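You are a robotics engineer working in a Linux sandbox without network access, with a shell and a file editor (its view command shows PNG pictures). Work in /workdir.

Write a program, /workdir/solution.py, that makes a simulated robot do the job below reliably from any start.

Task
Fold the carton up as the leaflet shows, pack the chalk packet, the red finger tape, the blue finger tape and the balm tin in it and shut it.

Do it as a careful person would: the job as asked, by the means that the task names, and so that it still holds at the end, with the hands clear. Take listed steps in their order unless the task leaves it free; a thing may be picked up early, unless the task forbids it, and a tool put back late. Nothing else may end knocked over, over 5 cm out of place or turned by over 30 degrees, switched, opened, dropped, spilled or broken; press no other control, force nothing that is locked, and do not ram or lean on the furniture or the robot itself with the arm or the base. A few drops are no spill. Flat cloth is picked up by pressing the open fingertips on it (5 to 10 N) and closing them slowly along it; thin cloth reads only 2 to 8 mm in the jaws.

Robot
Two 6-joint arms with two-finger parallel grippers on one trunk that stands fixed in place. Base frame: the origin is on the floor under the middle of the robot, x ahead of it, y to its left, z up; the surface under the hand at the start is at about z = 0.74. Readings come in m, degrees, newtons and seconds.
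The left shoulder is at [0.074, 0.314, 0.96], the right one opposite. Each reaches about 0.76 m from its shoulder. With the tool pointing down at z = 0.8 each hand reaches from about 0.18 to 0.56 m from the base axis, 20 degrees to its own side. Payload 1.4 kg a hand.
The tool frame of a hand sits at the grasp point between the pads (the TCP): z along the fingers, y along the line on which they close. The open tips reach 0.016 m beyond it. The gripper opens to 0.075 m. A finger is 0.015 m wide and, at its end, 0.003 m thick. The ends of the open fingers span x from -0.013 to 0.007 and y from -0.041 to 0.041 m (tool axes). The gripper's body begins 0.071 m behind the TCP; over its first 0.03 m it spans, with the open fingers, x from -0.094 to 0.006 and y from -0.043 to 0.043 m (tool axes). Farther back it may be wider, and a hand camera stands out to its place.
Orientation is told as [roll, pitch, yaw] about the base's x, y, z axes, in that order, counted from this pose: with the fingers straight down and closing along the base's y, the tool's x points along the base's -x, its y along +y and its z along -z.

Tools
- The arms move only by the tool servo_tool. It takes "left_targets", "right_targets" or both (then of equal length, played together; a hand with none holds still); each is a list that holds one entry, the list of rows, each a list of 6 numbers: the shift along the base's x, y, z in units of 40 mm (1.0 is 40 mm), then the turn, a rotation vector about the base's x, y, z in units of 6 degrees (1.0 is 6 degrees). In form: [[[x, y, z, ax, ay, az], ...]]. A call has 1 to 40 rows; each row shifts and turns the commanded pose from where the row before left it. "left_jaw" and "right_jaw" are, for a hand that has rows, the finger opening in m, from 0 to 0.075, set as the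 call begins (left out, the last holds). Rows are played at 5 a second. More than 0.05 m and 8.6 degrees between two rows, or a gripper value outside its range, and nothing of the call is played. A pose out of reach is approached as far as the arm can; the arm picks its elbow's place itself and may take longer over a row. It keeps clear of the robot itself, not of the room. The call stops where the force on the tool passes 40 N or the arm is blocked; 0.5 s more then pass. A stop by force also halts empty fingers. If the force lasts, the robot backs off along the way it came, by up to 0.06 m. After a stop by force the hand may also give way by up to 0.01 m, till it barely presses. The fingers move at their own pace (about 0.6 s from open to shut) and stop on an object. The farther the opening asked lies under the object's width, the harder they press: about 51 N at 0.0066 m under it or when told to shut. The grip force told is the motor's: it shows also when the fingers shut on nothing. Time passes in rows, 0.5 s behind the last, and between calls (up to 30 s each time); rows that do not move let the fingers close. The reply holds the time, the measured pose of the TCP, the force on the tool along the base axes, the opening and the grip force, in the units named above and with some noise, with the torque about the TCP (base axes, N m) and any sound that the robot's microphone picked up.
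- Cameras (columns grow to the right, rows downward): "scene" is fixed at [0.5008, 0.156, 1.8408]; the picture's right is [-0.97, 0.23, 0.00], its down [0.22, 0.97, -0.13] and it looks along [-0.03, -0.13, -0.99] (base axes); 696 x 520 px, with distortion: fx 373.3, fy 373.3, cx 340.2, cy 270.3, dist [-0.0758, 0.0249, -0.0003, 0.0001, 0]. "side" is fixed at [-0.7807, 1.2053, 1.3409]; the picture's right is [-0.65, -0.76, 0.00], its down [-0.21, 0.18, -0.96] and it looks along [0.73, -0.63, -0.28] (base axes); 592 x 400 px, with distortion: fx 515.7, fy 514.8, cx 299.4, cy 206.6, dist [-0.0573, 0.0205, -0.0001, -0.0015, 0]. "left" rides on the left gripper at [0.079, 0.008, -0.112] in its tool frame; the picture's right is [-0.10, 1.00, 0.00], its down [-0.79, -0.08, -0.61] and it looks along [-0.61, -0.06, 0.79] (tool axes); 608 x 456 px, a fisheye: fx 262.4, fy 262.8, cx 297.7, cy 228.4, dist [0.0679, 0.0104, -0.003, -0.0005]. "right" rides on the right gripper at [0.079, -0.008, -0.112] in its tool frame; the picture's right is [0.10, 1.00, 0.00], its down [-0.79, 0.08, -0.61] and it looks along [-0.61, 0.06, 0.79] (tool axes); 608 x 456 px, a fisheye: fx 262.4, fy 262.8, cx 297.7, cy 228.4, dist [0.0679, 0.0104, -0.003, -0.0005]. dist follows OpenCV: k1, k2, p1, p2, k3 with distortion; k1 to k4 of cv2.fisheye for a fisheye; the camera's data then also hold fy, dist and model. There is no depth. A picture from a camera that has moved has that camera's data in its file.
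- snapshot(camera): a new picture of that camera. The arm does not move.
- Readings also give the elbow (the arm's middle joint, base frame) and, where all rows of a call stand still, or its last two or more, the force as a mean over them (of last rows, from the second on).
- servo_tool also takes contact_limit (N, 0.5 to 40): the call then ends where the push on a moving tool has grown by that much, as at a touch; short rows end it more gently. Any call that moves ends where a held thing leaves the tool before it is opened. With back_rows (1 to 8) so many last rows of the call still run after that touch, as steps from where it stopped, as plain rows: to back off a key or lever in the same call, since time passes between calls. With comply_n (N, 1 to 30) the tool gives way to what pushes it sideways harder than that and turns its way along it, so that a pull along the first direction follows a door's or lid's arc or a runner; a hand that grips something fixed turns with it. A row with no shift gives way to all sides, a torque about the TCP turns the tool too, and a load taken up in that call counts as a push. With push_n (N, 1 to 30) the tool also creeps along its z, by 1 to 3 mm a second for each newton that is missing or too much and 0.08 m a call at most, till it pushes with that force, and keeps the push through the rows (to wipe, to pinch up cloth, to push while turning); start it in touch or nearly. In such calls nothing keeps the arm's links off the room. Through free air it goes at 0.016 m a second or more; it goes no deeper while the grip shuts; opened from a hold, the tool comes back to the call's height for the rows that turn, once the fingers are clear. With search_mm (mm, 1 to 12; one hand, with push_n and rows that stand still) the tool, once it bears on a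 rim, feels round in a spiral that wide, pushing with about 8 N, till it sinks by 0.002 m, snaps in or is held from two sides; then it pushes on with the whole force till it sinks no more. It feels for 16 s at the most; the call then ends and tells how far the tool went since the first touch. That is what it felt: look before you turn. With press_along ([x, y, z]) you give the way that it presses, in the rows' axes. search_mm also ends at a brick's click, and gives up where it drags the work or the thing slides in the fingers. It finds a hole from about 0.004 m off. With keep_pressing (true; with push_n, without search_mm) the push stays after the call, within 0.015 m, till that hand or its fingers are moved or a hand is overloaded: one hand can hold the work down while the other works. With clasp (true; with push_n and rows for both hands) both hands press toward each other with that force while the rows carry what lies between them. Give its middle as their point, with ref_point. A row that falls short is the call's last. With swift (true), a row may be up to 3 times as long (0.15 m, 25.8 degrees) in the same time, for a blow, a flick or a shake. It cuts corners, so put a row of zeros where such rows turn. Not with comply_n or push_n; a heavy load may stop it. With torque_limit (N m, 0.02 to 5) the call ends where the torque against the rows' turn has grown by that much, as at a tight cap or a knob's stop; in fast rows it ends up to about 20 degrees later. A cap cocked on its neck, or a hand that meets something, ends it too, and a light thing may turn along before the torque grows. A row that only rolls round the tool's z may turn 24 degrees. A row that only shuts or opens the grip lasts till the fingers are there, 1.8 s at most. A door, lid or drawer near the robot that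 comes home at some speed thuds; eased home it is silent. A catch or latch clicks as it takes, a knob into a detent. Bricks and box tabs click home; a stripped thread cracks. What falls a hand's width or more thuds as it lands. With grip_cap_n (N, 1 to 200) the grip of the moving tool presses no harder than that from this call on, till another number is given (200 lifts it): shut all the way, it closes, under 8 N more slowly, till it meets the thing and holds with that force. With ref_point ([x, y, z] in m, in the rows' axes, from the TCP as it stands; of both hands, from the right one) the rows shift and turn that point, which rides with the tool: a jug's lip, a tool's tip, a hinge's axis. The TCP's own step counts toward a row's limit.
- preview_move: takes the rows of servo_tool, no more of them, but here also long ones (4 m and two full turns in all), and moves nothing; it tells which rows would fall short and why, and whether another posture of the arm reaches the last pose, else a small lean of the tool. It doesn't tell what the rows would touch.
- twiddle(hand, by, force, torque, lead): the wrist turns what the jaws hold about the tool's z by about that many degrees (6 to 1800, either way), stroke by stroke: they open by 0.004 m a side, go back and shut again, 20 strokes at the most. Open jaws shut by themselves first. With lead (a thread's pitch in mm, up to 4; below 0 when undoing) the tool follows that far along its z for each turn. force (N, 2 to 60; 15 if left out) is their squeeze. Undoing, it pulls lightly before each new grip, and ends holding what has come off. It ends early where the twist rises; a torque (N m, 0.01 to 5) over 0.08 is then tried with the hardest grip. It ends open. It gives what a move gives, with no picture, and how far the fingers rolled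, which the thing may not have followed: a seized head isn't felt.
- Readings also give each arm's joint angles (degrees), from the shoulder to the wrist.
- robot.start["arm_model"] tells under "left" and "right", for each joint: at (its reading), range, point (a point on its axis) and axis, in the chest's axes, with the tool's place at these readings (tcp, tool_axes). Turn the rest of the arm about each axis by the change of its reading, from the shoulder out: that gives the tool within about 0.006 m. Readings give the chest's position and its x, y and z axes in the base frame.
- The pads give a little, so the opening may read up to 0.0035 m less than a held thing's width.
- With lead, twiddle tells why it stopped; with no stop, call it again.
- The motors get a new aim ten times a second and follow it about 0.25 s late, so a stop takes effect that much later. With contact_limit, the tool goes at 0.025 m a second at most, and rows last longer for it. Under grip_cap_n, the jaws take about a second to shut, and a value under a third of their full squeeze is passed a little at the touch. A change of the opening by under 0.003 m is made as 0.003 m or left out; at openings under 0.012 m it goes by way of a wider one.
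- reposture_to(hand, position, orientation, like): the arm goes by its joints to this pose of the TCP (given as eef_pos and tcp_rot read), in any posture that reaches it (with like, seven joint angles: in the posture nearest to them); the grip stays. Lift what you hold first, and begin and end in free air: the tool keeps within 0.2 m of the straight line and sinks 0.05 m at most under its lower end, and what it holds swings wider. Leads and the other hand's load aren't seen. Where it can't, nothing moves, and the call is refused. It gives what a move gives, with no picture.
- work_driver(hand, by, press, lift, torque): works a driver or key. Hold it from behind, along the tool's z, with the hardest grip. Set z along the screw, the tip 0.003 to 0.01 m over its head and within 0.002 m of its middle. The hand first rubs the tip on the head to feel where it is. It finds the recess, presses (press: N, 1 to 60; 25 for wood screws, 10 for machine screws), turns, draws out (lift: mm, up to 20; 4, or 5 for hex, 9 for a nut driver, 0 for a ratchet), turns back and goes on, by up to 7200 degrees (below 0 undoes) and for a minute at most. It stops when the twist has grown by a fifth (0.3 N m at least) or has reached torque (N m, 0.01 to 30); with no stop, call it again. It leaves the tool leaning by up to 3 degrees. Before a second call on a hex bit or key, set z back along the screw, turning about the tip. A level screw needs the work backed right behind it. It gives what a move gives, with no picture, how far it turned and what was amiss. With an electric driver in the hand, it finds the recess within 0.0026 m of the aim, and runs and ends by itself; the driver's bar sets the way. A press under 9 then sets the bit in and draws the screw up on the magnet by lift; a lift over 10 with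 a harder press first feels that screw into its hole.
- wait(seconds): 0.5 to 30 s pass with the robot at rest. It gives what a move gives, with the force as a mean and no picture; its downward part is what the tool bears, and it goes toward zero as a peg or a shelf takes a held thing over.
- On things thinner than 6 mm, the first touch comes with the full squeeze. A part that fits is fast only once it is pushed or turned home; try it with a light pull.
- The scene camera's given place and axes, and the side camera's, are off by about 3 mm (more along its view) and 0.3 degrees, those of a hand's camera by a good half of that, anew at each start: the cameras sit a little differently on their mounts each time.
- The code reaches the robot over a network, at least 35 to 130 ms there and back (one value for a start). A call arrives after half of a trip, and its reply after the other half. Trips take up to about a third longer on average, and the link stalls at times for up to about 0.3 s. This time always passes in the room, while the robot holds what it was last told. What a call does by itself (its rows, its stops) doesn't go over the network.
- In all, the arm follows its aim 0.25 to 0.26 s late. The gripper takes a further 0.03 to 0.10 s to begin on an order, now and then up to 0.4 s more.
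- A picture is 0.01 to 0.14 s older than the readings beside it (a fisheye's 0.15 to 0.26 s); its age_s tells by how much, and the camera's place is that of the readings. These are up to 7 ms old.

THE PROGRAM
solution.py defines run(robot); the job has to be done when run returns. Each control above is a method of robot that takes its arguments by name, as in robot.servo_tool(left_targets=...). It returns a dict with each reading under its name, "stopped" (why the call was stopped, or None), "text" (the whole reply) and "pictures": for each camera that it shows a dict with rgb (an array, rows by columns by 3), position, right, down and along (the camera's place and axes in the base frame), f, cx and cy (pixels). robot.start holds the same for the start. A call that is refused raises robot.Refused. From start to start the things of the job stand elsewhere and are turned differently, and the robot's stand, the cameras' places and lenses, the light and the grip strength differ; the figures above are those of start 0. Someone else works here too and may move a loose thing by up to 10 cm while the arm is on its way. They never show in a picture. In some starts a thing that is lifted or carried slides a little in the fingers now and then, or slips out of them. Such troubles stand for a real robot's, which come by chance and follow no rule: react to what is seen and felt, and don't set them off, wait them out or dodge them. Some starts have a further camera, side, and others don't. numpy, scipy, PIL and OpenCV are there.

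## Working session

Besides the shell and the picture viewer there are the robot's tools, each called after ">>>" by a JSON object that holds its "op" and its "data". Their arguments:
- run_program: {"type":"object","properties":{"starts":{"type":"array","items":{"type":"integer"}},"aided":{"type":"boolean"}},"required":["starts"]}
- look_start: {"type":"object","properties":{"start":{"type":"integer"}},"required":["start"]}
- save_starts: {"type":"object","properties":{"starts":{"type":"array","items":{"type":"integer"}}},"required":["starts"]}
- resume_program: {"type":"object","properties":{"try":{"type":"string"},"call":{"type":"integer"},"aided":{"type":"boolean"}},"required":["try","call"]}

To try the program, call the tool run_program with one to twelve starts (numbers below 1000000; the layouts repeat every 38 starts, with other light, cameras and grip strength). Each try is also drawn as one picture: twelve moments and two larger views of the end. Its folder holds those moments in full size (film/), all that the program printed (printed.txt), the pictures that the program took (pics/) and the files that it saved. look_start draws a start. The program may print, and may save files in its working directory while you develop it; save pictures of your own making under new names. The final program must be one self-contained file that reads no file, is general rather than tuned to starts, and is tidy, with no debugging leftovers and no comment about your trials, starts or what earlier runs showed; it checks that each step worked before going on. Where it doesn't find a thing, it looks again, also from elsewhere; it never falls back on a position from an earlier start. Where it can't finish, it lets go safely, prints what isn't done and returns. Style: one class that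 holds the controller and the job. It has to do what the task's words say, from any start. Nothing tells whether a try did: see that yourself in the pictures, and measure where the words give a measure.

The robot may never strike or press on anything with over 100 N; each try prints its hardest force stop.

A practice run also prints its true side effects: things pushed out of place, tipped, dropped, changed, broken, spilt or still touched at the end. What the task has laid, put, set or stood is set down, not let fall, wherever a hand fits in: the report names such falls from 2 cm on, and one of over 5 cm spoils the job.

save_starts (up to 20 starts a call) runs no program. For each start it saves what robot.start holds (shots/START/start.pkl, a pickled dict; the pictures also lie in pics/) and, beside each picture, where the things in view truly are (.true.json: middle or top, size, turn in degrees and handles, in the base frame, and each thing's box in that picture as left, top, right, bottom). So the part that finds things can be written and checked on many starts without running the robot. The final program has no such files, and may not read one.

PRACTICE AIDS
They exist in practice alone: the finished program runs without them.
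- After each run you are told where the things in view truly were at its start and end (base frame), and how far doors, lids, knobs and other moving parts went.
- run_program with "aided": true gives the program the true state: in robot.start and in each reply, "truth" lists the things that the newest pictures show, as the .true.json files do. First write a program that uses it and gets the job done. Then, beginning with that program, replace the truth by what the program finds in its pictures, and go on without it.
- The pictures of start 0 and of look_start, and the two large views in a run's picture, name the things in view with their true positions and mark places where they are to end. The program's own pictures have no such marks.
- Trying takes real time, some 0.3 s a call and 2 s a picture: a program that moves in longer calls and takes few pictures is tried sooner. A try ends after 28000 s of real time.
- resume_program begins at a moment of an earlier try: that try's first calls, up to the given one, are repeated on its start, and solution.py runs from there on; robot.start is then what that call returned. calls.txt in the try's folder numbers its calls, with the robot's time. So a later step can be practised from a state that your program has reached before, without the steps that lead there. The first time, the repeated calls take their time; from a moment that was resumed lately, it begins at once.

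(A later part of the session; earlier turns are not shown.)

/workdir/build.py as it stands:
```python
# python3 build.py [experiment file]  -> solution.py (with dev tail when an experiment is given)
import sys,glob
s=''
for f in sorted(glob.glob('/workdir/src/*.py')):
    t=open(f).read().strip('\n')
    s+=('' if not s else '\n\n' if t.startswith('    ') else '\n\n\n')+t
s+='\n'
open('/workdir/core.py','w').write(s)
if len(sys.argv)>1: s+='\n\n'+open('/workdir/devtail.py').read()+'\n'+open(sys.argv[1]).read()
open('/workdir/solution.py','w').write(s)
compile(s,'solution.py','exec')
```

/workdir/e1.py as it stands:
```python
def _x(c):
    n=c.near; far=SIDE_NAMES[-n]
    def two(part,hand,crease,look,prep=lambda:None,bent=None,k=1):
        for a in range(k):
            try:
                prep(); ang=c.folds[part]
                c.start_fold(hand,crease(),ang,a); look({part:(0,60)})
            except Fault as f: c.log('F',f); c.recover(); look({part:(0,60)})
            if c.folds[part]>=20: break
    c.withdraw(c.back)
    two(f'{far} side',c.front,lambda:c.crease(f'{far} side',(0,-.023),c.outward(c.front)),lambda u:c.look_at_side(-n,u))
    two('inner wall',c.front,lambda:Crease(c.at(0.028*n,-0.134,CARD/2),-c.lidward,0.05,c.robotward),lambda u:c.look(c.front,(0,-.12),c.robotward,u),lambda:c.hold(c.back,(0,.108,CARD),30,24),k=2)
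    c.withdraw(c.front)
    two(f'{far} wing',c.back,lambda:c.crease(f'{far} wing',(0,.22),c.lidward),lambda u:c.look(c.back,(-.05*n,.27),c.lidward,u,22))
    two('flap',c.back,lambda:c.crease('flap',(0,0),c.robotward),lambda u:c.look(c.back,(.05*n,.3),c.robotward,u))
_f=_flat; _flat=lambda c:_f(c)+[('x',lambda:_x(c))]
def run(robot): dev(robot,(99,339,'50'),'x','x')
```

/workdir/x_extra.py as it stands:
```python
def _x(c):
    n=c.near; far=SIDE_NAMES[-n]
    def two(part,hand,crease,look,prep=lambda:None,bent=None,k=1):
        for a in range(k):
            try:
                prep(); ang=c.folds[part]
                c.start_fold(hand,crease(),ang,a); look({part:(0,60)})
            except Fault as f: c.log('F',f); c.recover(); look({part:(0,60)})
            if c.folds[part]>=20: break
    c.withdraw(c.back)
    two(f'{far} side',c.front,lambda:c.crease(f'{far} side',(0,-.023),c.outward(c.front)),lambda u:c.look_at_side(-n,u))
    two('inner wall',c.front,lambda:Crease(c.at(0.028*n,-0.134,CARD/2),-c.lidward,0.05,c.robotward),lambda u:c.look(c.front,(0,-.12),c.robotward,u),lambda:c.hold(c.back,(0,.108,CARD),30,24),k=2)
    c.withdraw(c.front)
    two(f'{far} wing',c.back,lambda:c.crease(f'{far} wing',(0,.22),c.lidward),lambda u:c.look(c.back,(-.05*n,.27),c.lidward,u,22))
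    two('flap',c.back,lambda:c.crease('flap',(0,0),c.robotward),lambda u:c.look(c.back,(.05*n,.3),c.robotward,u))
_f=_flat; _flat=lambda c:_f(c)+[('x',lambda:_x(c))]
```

```bash
cd /workdir && cat src/d_see.py; cat sub.py; cat go.sh
```

```text
    # ------------------------------------------------------------------ seeing

    def view(self, camera):
        """A new picture, with its colours taken against the table's and the camera's true place."""
        self.call("wait", seconds=0.5)
        view = develop(self.call("snapshot", camera=camera)["pictures"][camera])
        view.colour -= self.table_colour[camera]
        table = view.colour[(abs(view.colour) < [0.06, 0.06, 0.8]).all(2)]
        view.colour -= np.median(table, 0) if len(table) > 3000 else 0
        view.bare = self.edge + 0.012, self.foot - 0.005
        if camera in HANDS:
            self.arms[camera].droop += 0.12 * np.clip(self.load(camera) / STIFFNESS, -DEGREE, DEGREE)
            read_tcp, read_turn = self.chain(camera, self.joints(camera))[:2]
            tcp, turn = self.pose(camera)
            view.mount = read_turn.T @ (view.eye - read_tcp), read_turn.T @ view.axes
            view.eye, view.axes = tcp + turn @ (view.mount[0] + self.arms[camera].error[17:]), turn @ view.mount[1]
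        return view

    def fit(self, view, place, folds, doubt, reaches, parts=PARTS):
        """Shift the camera, the carton and its folds till the rims of the parts lie on the picture's edges.

        `doubt` tells how far each may be off: the camera's place and axes, the carton's place and
        heading, the folds that are not flat. Returns the new place and folds, and the share of the rims that fit.
        """
        sigma = np.repeat(doubt * np.array([1, DEGREE, 1, DEGREE, DEGREE]), [3, 3, 2, 1, len(PARTS)])
        sigma[9:] *= [folds[part] != 0 for part in PARTS]
        moved = np.zeros(len(sigma))
        for reach in reaches:
            turns, shifts = panel_frames(place, folds)
            seen = seek_rims(view, turns, shifts, reach, parts)
            if seen is None:
                return place, folds, 0
            axes = np.einsum("pij,pj->pi", turns, [np.cross(panel.outward, UP) for panel in PANELS.values()])
            pivots = shifts + np.einsum("pij,pj->pi", turns, [
                panel.outward * panel.crease + UP * CARD / 2 for panel in PANELS.values()])
            swing = (np.cross(seen.points[:, None] - pivots, seen.across[:, None]) * axes).sum(2)
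            jacobian = seen.scale[:, None] * sigma * np.c_[
                -seen.across, -np.cross(seen.points - view.eye, seen.across), seen.across[:, :2],
                np.cross(seen.points - shifts[0], seen.across)[:, 2], swing * CARRIES[seen.owner]]
            step, trust = np.zeros(len(sigma)), seen.found * seen.weight
            for spread in reach / 2, reach / 3, reach / 5, reach / 5:
                weight = trust / (1 + ((seen.offset - jacobian @ step) / spread) ** 2) ** 2 / 2
                covariance = np.linalg.inv(jacobian.T @ (jacobian * weight[:, None]) + np.eye(len(sigma)))
                step = covariance @ (jacobian.T @ (weight * seen.offset) - moved)
            agree = trust @ (abs(seen.offset - jacobian @ step) < 1.2)
            moved, step = moved + step, step * sigma
            view.eye, view.axes = view.eye + step[:3], spin(step[3:6]) @ view.axes
            view.doubt = (covariance * np.outer(sigma, sigma))[:6, :6]
            place = place + step[6:9] / [1, 1, DEGREE]
            folds = {part: folds[part] + change / DEGREE for part, change in zip(PARTS, step[9:])}
        return place, folds, agree / max(110, seen.weight @ np.maximum(seen.clear, seen.found))

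    def find_folds(self, view, place, folds, spans, parts):
        """The folds, within their spans, at which the parts' rims agree best with the picture."""
        def score(trial):
            seen = seek_rims(view, *panel_frames(place, trial), coarse, parts)
            agree = seen.weight @ (seen.found * (1 - (seen.offset / (coarse + 1)) ** 2) - 0.4 * seen.clear) if seen else 0
            return agree - 0.02 * sum(abs(trial[part] - folds[part]) for part in spans)

        coarse = 2.0 * len(spans)
        grid = product(*(np.arange(low, high + 1, coarse) for low, high in spans.values()))
        return max(({**folds, **dict(zip(spans, angles))} for angles in grid), key=score)

    def note(self, view, unsure):
        """Take the carton's place and folds from a hand's view; `unsure` gives spans for folds that have changed."""
        def carried(roots):
            return [part for part in PARTS if any(hangs_on(part, root) for root in roots)]

        def sought(place, folds):
            view.eye, view.axes = camera
            place, folds, _ = self.fit(view, place, folds, [0.001, 0.2, 0.015, 4, 2], (16, 10, 6, 3), sure)
            for number, spans in enumerate(searches):
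                later = carried([part for others in searches[number + 1:] for part in others])
                folds = self.find_folds(view, place, folds, spans, [part for part in carried(spans) if part not in later])
            view.eye, view.axes = camera
            place, folds, share = self.fit(view, place, folds, [0.001, 0.2, 0.005, 1, 4], (6, 4, 3, 2))
            return share - 0.08 * (np.linalg.norm((place - self.place)[:2]) > 0.04), place, folds, view.eye, view.axes

        # Two folds in a row are sought together; otherwise each by itself, from the base outward.
        searches = [unsure] if len(unsure) == 2 else [{part: span} for part, span in unsure.items()]
        sure = [part for part in PARTS if part not in carried(unsure)]
        guesses = [self.folds] + [{**self.folds, **{part: np.interp(share, [0, 1], span) for part, span in unsure.items()}}
                                  for share in (0.25, 0.45, 0.65) if unsure]
        camera, headings = (view.eye, view.axes), self.place[2] + np.arange(-36, 37, 3)
        best = sought(self.place, self.folds)
        for guess in guesses:
            if best[0] < FAIR_FIT + 0.1:
                view.eye, view.axes = camera
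                place = match(view, card_solids(guess), "table", self.place, 0.14, headings, 0.004)[1]
                best = max(best, sought(place, guess), key=lambda entry: entry[0])
        if best[0] < FAIR_FIT:
            self.place, self.folds = self.find_carton(self.overview(), guesses, headings)
            raise Fault("the carton does not look as expected")
        _, self.place, self.folds, view.eye, view.axes = best

    def overview(self):
        """Two views of the scene camera; the arms hide different parts of the table in them."""
        views = []
        for aside in 0.13, HOME[1]:
            for hand in HANDS:
                self.rise(hand, TABLE + 0.19)
            self.move({hand: Way(np.r_[HOME[0], aside * side, TABLE + 0.19], DOWN) for hand, side in HANDS.items()},
                      step=0.03, degrees=7)
            views.append(self.view("scene"))
        return views

    def find_carton(self, views, guesses, headings):
        """The carton's place in the scene camera's views, and the best of the guesses of its folds."""
        found = [(*match(view, card_solids(folds), "table", TABLE_MIDDLE, (0.25, 0.35), headings, 0.008), view, folds)
                 for view in views for folds in guesses]
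        score, place, view, folds = max(found, key=lambda entry: entry[0])
        if score < 0.5:
            raise Fault("the carton is not to be seen")
        return self.fit(view, place, folds, [0, 0, 0.02, 5, 5], (6, 3, 2))[0], folds

    def find_item(self, view, name, centre, span, cell):
        """The item's place, if the view shows it within the span of the centre."""
        item = ITEMS[name]
        score, place = match(view, item.solids, "ground", centre, span,
                             [0] if item.round else np.arange(0, 360, 10), cell, item.height)
        if score > 0.6:
            return match(view, item.solids, "ground", place, 3 * cell,
                         place[2] + ([0] if item.round else np.arange(-8, 9, 2)), cell / 2, item.height)
        return 0, None

    def find_items(self, views, names):
        for name in names:
            score, place = max((self.find_item(view, name, TABLE_MIDDLE, (0.36, 0.62), 0.003) for view in views),
                               key=lambda entry: entry[0])
            if score > 0.65:
                self.items[name] = place

    def survey(self):
        """Find the blank, the things, the table's near edge, the wall on the right and the leaflet's foot."""
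        views = self.overview()
        self.place = self.find_carton(views, [self.folds], np.arange(0, 360, 4))[0]
        self.find_items(views, ITEMS)
        table, card, white = (chart(views, kind) for kind in ("table", "card", "white"))
        for name, place in self.items.items():
            card |= np.linalg.norm(TABLE_GRID[..., :2] - place[:2], axis=2) < ITEMS[name].radius + 0.012
        self.ground = patches(cv2.dilate((table | card).astype(np.uint8), np.ones((3, 3))), 19, 19)
        x, y = TABLE_GRID[..., 0], TABLE_GRID[..., 1]
        table = patches(table & self.ground, 7, 7)
        self.edge = np.percentile(np.where(table, x, 1).min(0)[abs(y[0]) < 0.55], 12) - 0.005
        self.wall = np.percentile(np.where(table, y, 0).min(1)[abs(x[:, 0] - self.edge - 0.22) < 0.2], 15) - 0.005
        paper = white & ~self.ground & (x > self.place[0] + 0.14) & (abs(y) < 0.33)
        self.leaflet = TABLE_GRID[patches(cv2.morphologyEx(paper.astype(np.uint8), cv2.MORPH_CLOSE, np.ones((7, 7))), 40, 5)]
        ahead = self.leaflet[:, 0]
        self.foot = np.percentile(ahead[ahead < ahead.min() + 0.04], 5) if len(ahead) else np.inf

    def plan_work(self):
        """Choose where the carton is folded, with its lid to the nearer side, and which hand takes which end."""
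        lid_left = cos(self.place[2]) > 0
        self.front, self.back = ("right", "left") if lid_left else ("left", "right")
        self.near = -1 if lid_left else 1       # the side of the carton's own x that faces the robot
        y = max(-0.055, self.wall + 0.44) if lid_left else max(0.055, self.wall + 0.535)
        self.bench = np.array([max(np.clip(self.foot - 0.145, 0.395, 0.41), self.edge + 0.07), y, 0 if lid_left else 180])
        self.first_bench = np.r_[max(np.clip(self.foot - 0.165, 0.35, 0.385), self.edge + 0.04), self.bench[1:]]

    def viewpoint(self, hand, spread, high):
        """A pose, drawn at random, from which the hand sees the blank: all of it from high up, or as at work."""
        side, homeward = HANDS[hand], self.homeward(hand, self.at(0, 0.07))
        for _ in range(100):
            x, y, z, roll, lean, tilt = spread.uniform([-0.1, -0.08, 0.06, -25, 0, -25], [0.11, 0.22, 0.13, 115, 30, 45])
            point, camera = np.r_[self.bench[:2] + [x, side * y], TABLE], about(UP, -side * roll) @ -X
            if high:
                camera = about(UP, roll - 45) @ homeward
                point, z, lean, tilt = self.at(0, 0.07) + camera * (0.1 + x) + homeward * y / 2, 0.2, lean / 2, tilt / 2
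            way = raised(Way(point, slant(camera, lean, side * np.cross(UP, camera), tilt)), TABLE + z)
            if self.clear_of_room(way._replace(at=way.at + 0.03 * X)) and not self.hindrance(hand, [way], 50):
                return way
        raise Fault(f"the {hand} hand cannot get over the blank")

    def calibrate(self, hand, spread):
        """Learn how the arm is off its told model, from its camera's views of the flat blank."""
        def misfit(error):
            rows = []
            for q, view, weight in sights:
                tcp, turn = self.true_pose(hand, q, error * ARM_ERROR)
                eye = tcp + turn @ (view.mount[0] + (error * ARM_ERROR)[17:])
                rows.append(weight @ np.r_[eye - view.eye, between(view.axes, turn @ view.mount[1])])
            return np.r_[np.ravel(rows), error]

        arm, sights = self.arms[hand], []
        arm.error = np.zeros(len(ARM_ERROR))
        for _ in range(2 * SIGHTS):
            high = len(sights) < 5
            self.move({hand: self.viewpoint(hand, spread, high)}, step=0.025, degrees=7)
            view = self.view(hand)
            if high:
                seen = match(view, card_solids(self.folds), "table", self.place, 0.08,
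                             self.place[2] + np.arange(-12, 13, 2), 0.004)[1]
                twist = about(UP, self.place[2] - seen[2])
                view.eye, view.axes = np.r_[self.place[:2], 0] + twist @ (view.eye - np.r_[seen[:2], 0]), twist @ view.axes
            if self.fit(view, self.place, self.folds, [0.015, 4, 0, 0, 0], (20, 14, 10, 6, 3, 2))[2] < FAIR_FIT:
                continue
            weight = np.linalg.inv(np.linalg.cholesky(view.doubt + np.diag(UNEXPLAINED ** 2)))
            sights.append((self.joints(hand) - FLEX * self.load(hand), view, weight))
            if len(sights) in (2, 5, 9, 15, SIGHTS):
                result = least_squares(misfit, arm.error / ARM_ERROR, loss="soft_l1", f_scale=1.5, max_nfev=20)
                arm.error = result.x * ARM_ERROR
            if len(sights) == SIGHTS:
                return np.median(abs(result.fun)) < 1.5
        return False

    def get_bearings(self):
        def learn(attempt):
            self.survey()
            self.plan_work()
            for hand in list(unlearnt):
                if self.calibrate(hand, np.random.default_rng(attempt)):
                    unlearnt.remove(hand)
                self.withdraw(hand)
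                self.ground |= chart([self.view(hand)], "table")

        unlearnt = list(HANDS)
        self.persist("the cameras do not agree on where the carton is", lambda: None, lambda: not unlearnt, learn, 3)
def sub(f,a,b,n=1):
    f='/workdir/src/'+f if not f.startswith('/') else f
    s=open(f).read(); assert s.count(a)>=1,(f,a); assert n==0 or s.count(a)==1,('many',a); open(f,'w').write(s.replace(a,b))
def between(f,a,b,new):
    f='/workdir/src/'+f if not f.startswith('/') else f
    s=open(f).read(); i=s.index(a); j=s.index(b,i+1) if b else len(s); open(f,'w').write(s[:i]+new+s[j:])
#!/bin/bash
# go.sh FIRST LAST [RUN CALL [START]]   (FIRST/LAST may be -)
cd /workdir; F=$([ "$1" = - ] && echo None || echo "'$1'"); L=$([ "$2" = - ] && echo None || echo "'$2'")
cat x_extra.py > e1.py 2>/dev/null
echo "def run(robot): dev(robot,$([ -n "$3" ] && echo "($3,$4,'${5:-*}')" || echo None),$F,$L)" >> e1.py
python3 build.py e1.py
```

```bash
cd /workdir && cat src/a_shape.py
```

```text
# The blank, as it lies flat: x runs across it, y toward the lid, from the middle of the base.
# A panel hangs on its parent by a crease that lies `crease` metres `outward` from that middle.
Panel = namedtuple("Panel", "parent outward crease width outline")
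CARD = 0.003
SIDE_NAMES = {1: "right", -1: "left"}
# Where a crease is worked: a point on it, the way out over the flat card, the card's width, the camera's side.
Crease = namedtuple("Crease", "at out width camera")


def strip(start, end, half_width, half_end=None):
    half_end = half_end or half_width
    return [(-half_width, start), (half_width, start), (half_end, end), (-half_end, end)]


def blank():
    panels = {
        "base": Panel(None, Y, 0, 0, strip(-0.0815, 0.0815, 0.0965)),
        "front wall": Panel("base", -Y, 0.0815, 0.0492, strip(-0.0815, -0.1307, 0.0965)),
        "wall top": Panel("front wall", -Y, 0.1307, 0.0067, strip(-0.1307, -0.1374, 0.094)),
        "inner wall": Panel("wall top", -Y, 0.1374, 0.0466, strip(-0.1374, -0.1845, 0.094, 0.091)),
        "back wall": Panel("base", Y, 0.0815, 0.049, strip(0.0815, 0.1304, 0.0965)),
        "lid": Panel("back wall", Y, 0.1304, 0.153, strip(0.1304, 0.2835, 0.092)),
        "flap": Panel("lid", Y, 0.2835, 0.0415, strip(0.2835, 0.325, 0.087, 0.076))}
    for sign, name in SIDE_NAMES.items():
        side = f"{name} side"
        for part, panel in {
            side: Panel("base", sign * X, 0.0965, 0.0492, [
                (0.0965, -0.078), (0.1457, -0.078), (0.1457, 0.078), (0.0965, 0.078)]),
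            f"{name} front ear": Panel(side, -Y, 0.078, 0.0595, [
                (0.0985, -0.078), (0.1445, -0.078), (0.143, -0.1165), (0.1325, -0.1375), (0.0985, -0.1375)]),
            f"{name} back ear": Panel(side, Y, 0.078, 0.0565, [
                (0.0985, 0.078), (0.1445, 0.078), (0.143, 0.118), (0.1325, 0.1345), (0.0985, 0.1345)]),
            f"{name} wing": Panel("lid", sign * X, 0.092, 0.0407, [
                (0.092, 0.136), (0.107, 0.144), (0.121, 0.16), (0.1327, 0.181), (0.1327, 0.261), (0.092, 0.276)]),
        }.items():
            panels[part] = panel._replace(outline=[(sign * x, y) for x, y in panel.outline])
    return panels


def prism(outline, low, high):
    return np.array([(x, y, z) for z in (low, high) for x, y in outline])


def faces(outline):
    """The ten planes (normal, offset) that bound a piece of card; some may repeat."""
    corners = prism(outline, 0, 0)[:len(outline)]
    normals = np.cross(np.roll(corners, -1, 0) - corners, UP)
    normals *= np.sign(((corners - corners.mean(0)) * normals).sum(1))[:, None]
    normals /= np.linalg.norm(normals, axis=1)[:, None]
    planes = np.c_[normals, (normals * corners).sum(1)]
    return np.vstack([np.r_[UP, CARD], np.r_[-UP, 0], np.resize(planes, (6, 4))])


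def rims(panels, spacing=0.004):
    """Points along both rims of every panel: rows of place, direction and the panel's number."""
    rows = []
    for number, panel in enumerate(panels.values()):
        for a, b in zip(np.array(panel.outline), np.roll(panel.outline, -1, 0)):
            count = int(np.linalg.norm(b - a) / spacing)
            rows += [[*(a + (b - a) * (k + 0.5) / count), z, *unit(b - a), 0, number]
                     for k in range(count) for z in (0, CARD)]
    return np.array(rows)


PANELS = blank()
PARTS = list(PANELS)
FACES = np.array([faces(panel.outline) for panel in PANELS.values()])
RIMS = rims(PANELS)


def disc(radius):
    return [(radius * cos(angle), radius * sin(angle)) for angle in range(0, 360, 20)]


def ring(colour):
    return [(colour, prism(disc(0.024), 0, 0.02)), ("ground", prism(disc(0.0135), 0.02, 0.02))]


# The things to pack; a slot is given in the base frame's axes, from the middle of the carton.
Item = namedtuple("Item", "solids height radius round hand slot")
ITEMS = {
    "chalk packet": Item([("white", prism(strip(-0.025, 0.025, 0.0375), 0, 0.024)),
                          ("blue", prism(strip(-0.025, -0.008, 0.0375), 0.024, 0.024))],
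                         0.024, 0.045, False, "left", (-0.041, -0.029)),
    "red finger tape": Item(ring("red"), 0.02, 0.024, True, "left", (0.043, -0.03)),
    "blue finger tape": Item(ring("blue"), 0.02, 0.024, True, "right", (-0.038, 0.033)),
    "balm tin": Item([("green", prism(disc(0.025), 0, 0.02))], 0.02, 0.025, True, "right", (0.038, 0.033))}


def hangs_on(part, other):
    return part == other or part is not None and hangs_on(PANELS[part].parent, other)


CARRIES = np.array([[hangs_on(part, other) for other in PARTS] for part in PARTS])


def panel_frames(place, folds):
    """The turns and shifts that take the panels from the flat blank to where they are."""
    turns, shifts = [about(UP, place[2])], [np.r_[place[:2], TABLE]]
    for part in PARTS[1:]:
        panel = PANELS[part]
        turn, shift = turns[PARTS.index(panel.parent)], shifts[PARTS.index(panel.parent)]
        fold = about(np.cross(panel.outward, UP), folds[part])
        pivot = panel.outward * panel.crease + UP * CARD / 2
        turns.append(turn @ fold)
        shifts.append(shift + turn @ (pivot - fold @ pivot))
    return np.array(turns), np.array(shifts)


def card_solids(folds):
    """The carton as coloured solids, in its own frame."""
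    turns, shifts = panel_frames(np.zeros(3), folds)
    return [("card", prism(panel.outline, 0, CARD) @ turn.T + shift - TABLE * UP)
            for panel, turn, shift in zip(PANELS.values(), turns, shifts)]


def first_hit(eye, targets, turns, shifts):
    """The number of the panel that the eye sees in the direction of each target, or -1."""
    normals = np.einsum("pij,pfj->pfi", turns, FACES[..., :3])
    gap = FACES[..., 3] + np.einsum("pfi,pi->pf", normals, shifts - eye)
    rate = (normals.reshape(-1, 3) @ (targets - eye).T).reshape(*gap.shape, -1)
    reach = gap[..., None] / np.where(rate == 0, 1e-12, rate)
    enter, leave = np.where(rate < 0, reach, 0).max(1), np.where(rate >= 0, reach, np.inf).min(1)
    enter[enter >= leave] = np.inf
    return np.where(np.isfinite(enter.min(0)), enter.argmin(0), -1)


def develop(picture):
    """A view: the camera's data, and the logarithms of red over green, blue over green, and brightness."""
    light = np.log(cv2.GaussianBlur(picture["rgb"].astype(np.float32), (0, 0), 0.7) + 2)
    return SimpleNamespace(
        colour=np.dstack([light[..., 0] - light[..., 1], light[..., 2] - light[..., 1], light.mean(2)]),
        eye=np.array(picture["position"], float),
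        axes=square(np.array([picture[way] for way in ("right", "down", "along")]).T),
        focal=np.array([picture["f"], picture.get("fy", picture["f"])]), centre=np.array([picture["cx"], picture["cy"]]),
        dist=picture.get("dist", [0] * 5), fisheye=picture.get("model") == "fisheye")


def table_colour(view):
    """Whatever a camera's cast, the table is the greenest surface ahead of the robot."""
    colours = read(view, project(view, TABLE_GRID[45:90, 60:260])).reshape(3, -1).T
    colours = colours[colours[:, 2] > np.percentile(colours[:, 2], 90) - 1.2]
    green = -colours[:, :2].sum(1)
    return np.median(colours[green >= np.percentile(green, 85)], 0)


def project(view, points):
    """Pixels of points in the base frame."""
    x, y, z = np.moveaxis((points - view.eye) @ view.axes, -1, 0)
    k = view.dist
    if view.fisheye:
        radius = np.hypot(x, y) + 1e-12
        angle = np.arctan2(radius, z)
        scale = angle * np.polyval([*k[::-1], 1], np.minimum(angle, 1.5) ** 2) / radius
        flat = x * scale, y * scale
    else:
        x, y = np.clip([x, y] / np.maximum(z, 1e-3), -2, 2)
        r2 = x * x + y * y
        scale = np.polyval([k[4], k[1], k[0], 1], r2)
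        flat = (x * scale + 2 * k[2] * x * y + k[3] * (r2 + 2 * x * x),
                y * scale + 2 * k[3] * x * y + k[2] * (r2 + 2 * y * y))
    return np.stack(flat, -1) * view.focal + view.centre


def read(view, pixels):
    """Redness, blueness and brightness, against the table's, at a 2-D array of pixels."""
    return np.moveaxis(cv2.remap(view.colour, pixels.astype(np.float32), None, cv2.INTER_LINEAR,
                                 borderValue=(0, 0, -9)), -1, 0)


def ramp(value, zero, one):
    return np.clip((value - zero) / (one - zero), 0, 1)


def warmth(colour):
    """0 on the table, 1 on card."""
    return (colour[0] - colour[1]) / 0.39


def likeness(colour, kind):
    """How much, from 0 to 1, colours look like a kind of surface."""
    red, blue, bright = colour
    if kind == "ground":
        return np.maximum(likeness(colour, "table"), likeness(colour, "card"))
    return ramp(bright, -1.7, -1.4) * {
        "table": lambda: ramp(abs(red), 0.11, 0.07) * ramp(abs(blue), 0.11, 0.07),
        "card": lambda: ramp(warmth(colour), 0.45, 0.7) * ramp(blue + 0.15 * red, 0.05, 0.01),
        "white": lambda: ramp(abs(red - 0.16), 0.1, 0.06) * ramp(blue, 0, 0.04) * ramp(bright, -0.7, -0.45),
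        "blue": lambda: ramp(blue - red, 0.17, 0.33),
        "red": lambda: ramp(red, 0.3, 0.5) * ramp(blue + 0.15 * red, 0.01, 0.05),
        "green": lambda: ramp(red, -0.1, -0.2) * ramp(blue, -0.02, -0.07),
    }[kind]()


def chart(views, kind):
    """Where on the table's grid any of the views shows a kind of surface."""
    return np.max([cv2.blur(likeness(read(view, project(view, TABLE_GRID)), kind), (3, 3)) for view in views], 0) > 0.6


def patches(mask, width, depth):
    """Those connected patches of a mask on the table's grid that hold a block of this size, in cells."""
    mask = mask.astype(np.uint8)
    labels = cv2.connectedComponents(mask)[1]
    return np.isin(labels, labels[cv2.erode(mask, np.ones((depth, width)), borderValue=0) > 0])


def match(view, solids, around, centre, span, headings, cell, height=0.0):
    """Where on the table, within span of centre, the view best shows coloured convex solids.

    The solids are (kind, corners), later ones hiding earlier ones, and stand on the kind `around`.
    Returns the score, from 0 to 1, and the place (x, y, heading).
    """
    level = TABLE + height
    middle = np.r_[centre[:2], level]
    shadows = []
    for heading in headings:
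        corners = [np.r_[centre[:2], TABLE] + solid @ about(UP, heading).T - view.eye for _, solid in solids]
        shadows.append([(view.eye + part / np.maximum(part[:, 2:] / (level - view.eye[2]), 0.1) - middle)[:, :2] / cell
                        for part in corners])
    band = max(2, round(0.008 / cell))
    half = np.ceil(np.abs(np.vstack(sum(shadows, []))).max(0).clip(0, 0.4 / cell)).astype(int) + band + 1
    room = np.ceil(np.ones(2) * span / cell).astype(int)
    grid = np.stack(np.meshgrid(*[np.arange(-n, n + 1) * cell for n in half + room], 0), -1)[:, :, 0]
    colour = read(view, project(view, middle + grid))
    kinds = list(dict.fromkeys([around] + [kind for kind, _ in solids]))
    maps = [likeness(colour, kind).astype(np.float32) for kind in kinds]
    best = 0, np.r_[centre[:2], headings[0]]
    for heading, shadow in zip(headings, shadows):
        labels = np.zeros(2 * half[::-1] + 1, np.uint8)
        for (kind, _), outline in zip(solids, shadow):
            hull = cv2.convexHull(np.round((outline + half) * 16).astype(np.int32))
            cv2.fillConvexPoly(labels, hull, kinds.index(kind), shift=4)
        near = cv2.dilate(labels, np.ones((2 * band + 1,) * 2)) > 0
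        masks = [((labels == number) & near).astype(np.float32) for number in range(len(kinds))]
        score = np.prod([cv2.matchTemplate(seen, mask / max(1, mask.sum()), cv2.TM_CCORR).clip(0)
                         for seen, mask in zip(maps, masks)], 0) ** (1 / len(kinds))
        _, top, _, where = cv2.minMaxLoc(score)
        if top > best[0]:
            best = top, np.r_[centre[:2] + (where - room) * cell, heading]
    return best


def seek_rims(view, turns, shifts, reach, parts=PARTS):
    """Find the picture's edges within `reach` pixels of those rims of the parts that should show."""
    rims = RIMS[np.isin(RIMS[:, 6], [PARTS.index(part) for part in parts])]
    owner = rims[:, 6].astype(int)
    points = np.einsum("nij,nj->ni", turns[owner], rims[:, :3]) + shifts[owner]
    along = np.einsum("nij,nj->ni", turns[owner], rims[:, 3:6])
    across = np.cross(points - view.eye, along)
    across /= np.linalg.norm(across, axis=1)[:, None] + 1e-12
    hits = np.array([first_hit(view.eye, points + across * step, turns, shifts) for step in (-3e-4, 3e-4)])
    # Card that faces up is brighter than card that stands; against the table its colour tells.
    facing = turns[:, 2, 2] * np.sign(((view.eye - shifts) * turns[:, :, 2]).sum(1))
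    shade, outer = np.diff(np.maximum(facing, 0)[hits], axis=0)[0], (hits < 0).any(0)
    sign = np.where(outer, np.sign(hits[1] - hits[0]), np.sign(shade))
    keep = (hits == owner).any(0) & (outer | (abs(shade) > 0.4))
    if not keep.any():
        return None
    owner, points, along, outer = owner[keep], points[keep], along[keep], outer[keep]
    across = (across * sign[:, None])[keep]
    pixels = project(view, points)
    normal, tangent = ((project(view, points + 1e-4 * way) - pixels) * 1e4 for way in (across, along))
    scale, length = np.linalg.norm(normal, axis=1), np.linalg.norm(tangent, axis=1) + 1e-9
    steps = np.arange(-reach - 3, reach + 3.1, 0.5)
    line = pixels[:, None] + steps[:, None] * (normal / scale[:, None])[:, None]
    colour = np.mean([read(view, line + k * (tangent / length[:, None])[:, None]) for k in (-1.5, 0, 1.5)], 0)
    card, table = likeness(colour, "card"), likeness(colour, "table")
    behind = view.eye[0] + (points - view.eye)[:, 0] * (view.eye[2] - TABLE) / (view.eye - points)[:, 2]
    on_table = (view.bare[0] < behind) & (behind < view.bare[1])
    table = np.where(on_table[:, None], table, ramp(warmth(colour), 0.55, 0.35))
    signal = np.where(outer[:, None], warmth(colour) / 0.5, colour[2] / 0.2)
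    slope = signal[:, 9:-3] - signal[:, 3:-9]
    strength = slope * card[:, 12:] * np.where(outer[:, None], table, card)[:, :-12]
    rows, best = np.arange(len(points)), strength.argmax(1)
    before, top, after = (slope[rows, np.clip(best + k, 0, slope.shape[1] - 1)] for k in (-1, 0, 1))
    fine = np.clip(0.5 * (after - before) / np.maximum(2 * top - before - after, 1e-6), -1, 1)
    return SimpleNamespace(
        owner=owner, points=points, across=across, scale=scale, pixels=pixels,
        offset=steps[6:-6][best] + fine / 2, found=ramp(strength[rows, best], 0.3, 0.9),
        clear=np.maximum(card, table)[:, [0, -1]].min(1), weight=np.minimum(1, length / scale * 1.3))
```

```bash
cd /workdir && cat src/g_pack.py src/h_shut.py
```

```text
    # ------------------------------------------------------------------ the things

    def in_the_way(self, name, point):
        """Whether the item, at this point, would be under the blank on its route, or under a hand that reaches far."""
        room = ITEMS[name].radius + 0.045
        for place in self.route:
            x, y = (about(UP, -place[2]) @ np.r_[point[:2] - place[:2], 0])[:2]
            if np.hypot(max(0, abs(x) - 0.135), max(0, y - 0.31, -0.17 - y)) < room:
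                return True
        return any(np.linalg.norm((place + 0.17 * self.homeward(ITEMS[other].hand, place) - point)[:2]) < room
                   for other, place in self.items.items() if other != name and self.distance(other) > 0.64)

    def make_room(self):
        """Set aside the things that lie where the carton is to be slid and folded, and slide it there."""
        self.route = [self.place + np.r_[self.first_bench[:2] - self.place[:2], wrap(self.bench[2] - self.place[2])] * part
                      for part in np.linspace(0.2, 1, 5)] + [self.bench]
        for name in sorted(ITEMS, key=self.distance):
            self.clear_away(name)
        self.bring(self.first_bench[0])
        self.route = [self.bench]

    def clear_away(self, name):
        def look():
            self.search(name)
            if self.in_the_way(name, self.items[name]):
                self.close_look(name)

        self.persist(f"the {name} cannot be moved out of the way", look,
                     lambda: not self.in_the_way(name, self.items[name]), lambda _: self.set_aside(name), 5)

    def distance(self, name):
        """How far the item lies from its arm's foot."""
        return np.linalg.norm(self.items.get(name, TABLE_MIDDLE)[:2] - self.arms[ITEMS[name].hand].points[0, :2])

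    def search(self, name):
        """Look for an item whose place is not known with the scene camera, and failing that with the hands' cameras."""
        if name not in self.items:
            self.find_items(self.overview(), [name])
        for (hand, side), y, x in product(HANDS.items(), (0.34, 0.18), (0.3, 0.47)):
            if name not in self.items:
                self.withdraw(self.other(hand))
                self.travel(hand, Way(np.array([x, side * y, TABLE + 0.17]), slant(-X, 20)), JAW)
                self.find_items([self.view(hand)], [name])
        if name not in self.items:
            raise Fault(f"the {name} is nowhere to be seen")

    def grasps(self, name, lean, skews):
        """The ways of taking the item, with this lean, that keep the hand off the other things."""
        item, place = ITEMS[name], self.items[name]
        homeward = self.homeward(item.hand, place)
        if item.round:
            cameras = [about(UP, angle) @ homeward for angle in (0, 30, -30, 60, -60, 90, -90)]
        else:
            lengthwise = about(UP, place[2]) @ X
            cameras = [about(UP, skew) @ lengthwise * sign for skew in skews for sign in (1, -1)]
            cameras = [camera for camera in cameras if camera @ homeward > -0.3]
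        point = np.r_[place[:2], TABLE + 0.006]
        short = ramp(lean, 44, 54) * 0.012        # at full stretch the fingertips take the item short of its middle
        ways = [Way(point + short * (camera + UP / 2), slant(camera, lean)) for camera in cameras]
        return [way for way in ways if self.spares(name, way)]

    def spares(self, name, way):
        """Whether the low parts of the hand stay clear of the other items."""
        low = hull(way)[hull(way)[:, 2] < TABLE + 0.045, :2]
        return all(np.linalg.norm(low - place[:2], axis=1).min() > ITEMS[other].radius + 0.012
                   for other, place in self.items.items() if other != name)

    def reachable(self, hand, way):
        return not self.hindrance(hand, [raised(way, TABLE + 0.055), way], elbow=28)

    def close_look(self, name):
        """Find the item anew from just over it; someone may have moved it."""
        hand = ITEMS[name].hand
        self.withdraw(self.other(hand))
        for _ in range(3):
            self.search(name)
            place = self.items[name]
            cameras = [about(UP, angle) @ self.homeward(hand, place) for angle in (0, 50, -50, 90, -90)]
            over = (Way(np.r_[place[:2], TABLE + 0.09] + camera * short, slant(camera, lean)) for camera in cameras
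                    for lean, short in ((10, 0), (0, -0.03), (25, 0.01), (35, 0.04), (45, 0.08), (45, 0.16)))
            self.travel(hand, self.choose(hand, ([way] for way in over))[0], JAW)
            seen = self.find_item(self.view(hand), name, place, 0.13, 0.002)[1]
            if seen is None:
                del self.items[name]
                continue
            self.items[name] = seen
            if np.linalg.norm((seen - place)[:2]) < 0.04:
                return
        raise Fault(f"the {name} is not to be seen from close by")

    def carry(self, name, take, put):
        """Take the item at one point of a path and set it down at another, or else back where it was."""
        hand = ITEMS[name].hand

        def held():
            return 0.04 < self.width(hand) < 0.058

        def set_down(way):
            self.rise(hand, TABLE + 0.03)
            for step in self.lifted(hand, way, self.clearance(self.aim(hand).at, way.at)), way:
                if held():
                    self.travel(hand, step)
            if held():
                self.items[name] = np.r_[way.at[:2], np.degrees(np.arctan2(way.turn[1, 1], way.turn[0, 1])) + 90]
            self.grip(hand, self.width(hand) + 0.011 if held() else JAW, cap=200, rows=4)
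            self.rise(hand, TABLE + 0.07)

        self.travel(hand, take, JAW)
        if self.place_of(hand)[2] > take.at[2] + 0.005:       # an outstretched arm sticks on its way down
            self.move({hand: take._replace(force=-3 * UP)})
            if self.place_of(hand)[2] > take.at[2] + 0.009:
                raise Fault(f"a finger has come down on the {name}")
        self.grip(hand, 0, cap=9, rows=7)
        for way in put, put, take, take:
            try:
                return set_down(way)
            except Fault as fault:
                print("Trying again:", fault)
                for each in self.lost:
                    self.take_over(each)
        raise Fault(f"the {name} cannot be set down")

    def free_spots(self, name):
        """Places on the bare table, in easy reach and out of the way, nearest to the item first."""
        hand = ITEMS[name].hand
        bare = cv2.erode(self.ground.astype(np.uint8), np.ones((19, 19))) > 0
        spots = TABLE_GRID[::3, ::3][bare[::3, ::3]]
        reach = np.linalg.norm((spots - self.arms[hand].points[0])[:, :2], axis=1)
        spots = spots[(reach < 0.53) & (spots[:, 0] > 0.33) & (spots[:, 1] > self.wall + 0.08)]
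        for other, place in self.items.items():
            if other != name:
                spots = spots[np.linalg.norm(spots[:, :2] - place[:2], axis=1) > ITEMS[other].radius + 0.075]
        spots = spots[np.argsort(np.linalg.norm(spots[:, :2] - self.items[name][:2], axis=1))]
        return [spot for spot in spots
                if not any(self.in_the_way(name, spot + 0.012 * way) for way in (X, Y, -X, -Y))][:40:4]

    def set_aside(self, name):
        """Move the item to a free spot, from where it is easily taken."""
        hand, spots = ITEMS[name].hand, self.free_spots(name)
        takes = ((way, lean) for skews, lean in product(([0], [12, -12], [24, -24]), (5, 20, 35, 44, 48, 51, 54))
                 for way in self.grasps(name, lean, skews) if self.reachable(hand, way))
        take = None
        for take, lean in takes:
            for spot in spots:
                put = Way(spot + (take.at[2] - TABLE - 0.001) * UP, slant(self.homeward(hand, spot), lean))
                if self.spares(name, put) and self.reachable(hand, put):
                    return self.carry(name, take, put)
        if take or ITEMS[name].round:
            raise Fault(f"the {name} cannot be set aside")
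        self.draw_near(name)

    def draw_near(self, name):
        """Slide a packet that cannot be taken where it lies toward the arm, under a fingertip."""
        item, place = ITEMS[name], self.items[name]
        homeward = self.homeward(item.hand, place)
        top = np.r_[place[:2], TABLE + item.height] + homeward * 0.012
        pull = 2 * homeward - 5 * UP
        start, end = self.choose(item.hand, ([Way(top + homeward * slide, slant(homeward, lean - 120 * slide), pull)
                                              for slide in (0, 0.1)] for lean in (24, 36, 45, 52, 56)), elbow=28)
        self.travel(item.hand, Way(top + 0.005 * UP, start.turn), 0)
        self.move({item.hand: [start._replace(force=-5 * UP), end, end._replace(force=-5 * UP), raised(end, TABLE + 0.06)]},
                  step=0.006)
        self.items[name] = place + np.r_[homeward[:2] * 0.07, 0]

    def pack(self):
        for name in ITEMS:
            self.pack_item(name)

    def packed(self, name):
        x, y = (about(UP, -self.place[2]) @ np.r_[self.items[name][:2] - self.place[:2], 0])[:2]
        return abs(x) < 0.08 and abs(y) < 0.065

    def gap(self, name, points):
        """How far the points lie from the item."""
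        item, place = ITEMS[name], self.items[name]
        offsets = abs((points - np.r_[place[:2], TABLE]) @ about(UP, place[2]))[:, :2]
        if item.round:
            return np.linalg.norm(offsets, axis=1) - item.radius
        return np.linalg.norm((offsets - item.solids[0][1].max(0)[:2]).clip(0), axis=1)

    def slot(self, name):
        """The item's own place in the carton, or the nearest one where it and the fingers have room."""
        grid = np.array([ITEMS[name].slot, *product(np.linspace(-0.052, 0.052, 27), np.linspace(-0.04, 0.04, 21))])
        spots = self.at(0, 0) - grid @ [self.robotward, self.near * self.lidward]
        cost = np.linalg.norm(grid - grid[0], axis=1)
        for other in filter(self.packed, set(self.items) - {name}):
            for along, room in (0, 0.031), (0.031, 0.01), (-0.031, 0.01):
                cost += 30 * (room - self.gap(other, spots + along * self.robotward)).clip(0)
        return spots[cost.argmin()]

    def pack_item(self, name):
        item, hand = ITEMS[name], ITEMS[name].hand

        def look():
            self.withdraw(self.other(hand))
            self.look_in(hand)
            seen = self.find_item(self.inside, name, self.slot(name), 0.03, 0.001)[1]
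            if seen is None:
                self.close_look(name)
            else:
                self.items[name] = seen

        def act(_):
            for lean, swerve in product((8, 17, 26), (0, 25) if item.round else (0,)):
                camera = self.outward(hand) * cos(swerve) + self.robotward * sin(swerve) if item.round else self.robotward
                put = Way(self.slot(name) + (0.005 + CARD) * UP, slant(camera, lean))
                take = next((way for way in self.grasps(name, lean, [0]) if self.reachable(hand, way)), None)
                if take and self.reachable(hand, put):
                    return self.carry(name, take, put)
            self.set_aside(name)

        self.persist(f"the {name} does not get into the carton", look, lambda: self.packed(name), act, 8)

    def look_in(self, hand):
        turn = slant(self.robotward, 5, -self.outward(hand), 15)
        self.inside = self.peer(hand, Way(self.at(0, 0, 0.12) + self.outward(hand) * 0.01 - self.robotward * 0.02, turn), {})
    # ------------------------------------------------------------------ shutting

    def shut(self):
        unsure = {}

        def look():
            self.withdraw(self.back)
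            turn = slant(self.robotward, 5, self.lidward, 35)
            self.inside = self.peer(self.front, Way(self.at(0.05 * self.near, -0.1, 0.13), turn), unsure)

        def closed():
            return self.folds["back wall"] + self.folds["lid"]

        def covered():
            top = np.array([[self.at(x, y, 0.05) for x in np.arange(-0.08, 0.08, 0.004)] for y in np.arange(-0.07, 0.07, 0.004)])
            return likeness(read(self.inside, project(self.inside, top)), "blue").mean() < 0.01

        def act(_):
            unsure.update({"back wall": (32, 92), "lid": (0, 96)})
            if closed() < 158:
                self.close_lid()
            self.press_lid()
            self.folds.update({"back wall": 88, "lid": 94})

        self.persist("the lid does not stay shut", look, lambda: closed() > 176 and covered(), act, 5)

    def close_lid(self):
        """The back hand folds the lid over between its fingers; the front one leads the flap in behind the wall."""
        front, back, lidward = self.front, self.back, self.lidward

        def pushing(wall, lid, distance, tilt):
            at, inward = self.on_lid(wall, lid, distance)
            turn = slant(self.robotward, 0, -lidward, tilt)
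            return Way(at, turn, spot=finger(turn, -lidward, JAW + 0.002)), inward

        def backing(wall, opening=0, tilt=56):
            turn, inward = slant(self.robotward, 0, -lidward, tilt), rising(lidward, wall + 90)
            at = self.at(0, 0.0815, CARD / 2) + rising(lidward, wall) * 0.038 - inward * 0.003
            return Way(at, turn, spot=finger(turn, lidward, opening + 0.002)), inward

        def guiding(y, z):
            return Way(self.at(0, y, z), slant(self.robotward, 0, lidward, 17))

        wall, lid = self.folds["back wall"], self.folds["lid"]
        self.hold(front, (-0.055 * self.near, -0.079, 0.053), 55, 20, inward=3)
        if lid < 25:
            opening, steps = JAW, [pushing(angle, 5, 0.125, 45) for angle in (wall, 55, 70, 80, 90) if angle >= wall]
            steps += [pushing(90, *step) for step in ((20, 0.12, 45), (34, 0.11, 39), (44, 0.085, 32), (52, 0.066, 29))]
        else:       # a lid that is bent already would catch its wings behind the ears, so the wall itself is pushed up
            opening, steps = 0, [backing(angle) for angle in np.linspace(wall, 87, 5)]
        first = steps[0][0]
        self.travel(back, first._replace(at=first.at + lidward * 0.06), opening)
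        self.move({back: first})
        force = self.lead(back, steps[1:], 1.5, 7 if opening else 5, slack=0.004)
        if not opening:
            for opening, tilt, share in (0.025, 56, 0.8), (0.05, 56, 0.7), (JAW, 54, 0.7), (JAW, 42, 0.4):
                self.move({back: backing(87, opening, tilt)[0]._replace(force=-share * force * lidward)}, jaws={back: opening})
            force = 1.5
        steps = [pushing(90, 60, 0.064, 33)] + [pushing(90, 64.5, 0.064, 32)] * 3
        force = self.lead(back, steps, force, 8, slack=0.003)
        way, inward = steps[-1]
        if (way.at - self.place_of(back, way.spot)) @ inward > 0.011:
            raise Fault("the lid is caught")
        post = raised(self.aim(front), 0)
        self.move({front: [post, post._replace(at=post.at - lidward * 0.04 + UP * 0.012), guiding(-0.115, 0.078)]}, step=0.01)
        push = self.lead(front, [(guiding(y, z), lidward) for y, z in (
            (-0.098, 0.078), (-0.09, 0.075), (-0.082, 0.071), (-0.076, 0.068), (-0.07, 0.066))], 0, 6, slack=0.002)
        for lid, z in (68, 0.058), (71, 0.055), (76, 0.055), (80, 0.055):
            self.move({front: guiding(-0.07, z)._replace(force=lidward * push)}, step=0.005)
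            force = self.lead(back, [pushing(90, lid, 0.064, 32)], force, 14, slack=0.002)
        self.move({front: [guiding(-0.07, 0.06), guiding(-0.12, 0.065), guiding(-0.15, 0.09)]}, step=0.01)
        self.rise(back, TABLE + 0.085)
        self.folds.update({"back wall": 88, "lid": 84})

    def press_lid(self):
        """Press the lid home near its front edge."""
        hand, turn = self.back, slant(self.robotward, 0, -self.lidward, 25)
        self.withdraw(self.front)
        self.travel(hand, Way(self.at(0, -0.035, 0.055 + 0.12 * cos(self.folds["lid"] - 4)), turn), 0)
        self.move({hand: Way(self.at(0, -0.035, 0.053), turn, -8 * UP)}, step=0.006)
        self.rise(hand, TABLE + 0.12)


def run(robot):
    CartonPacker(robot).work()
```

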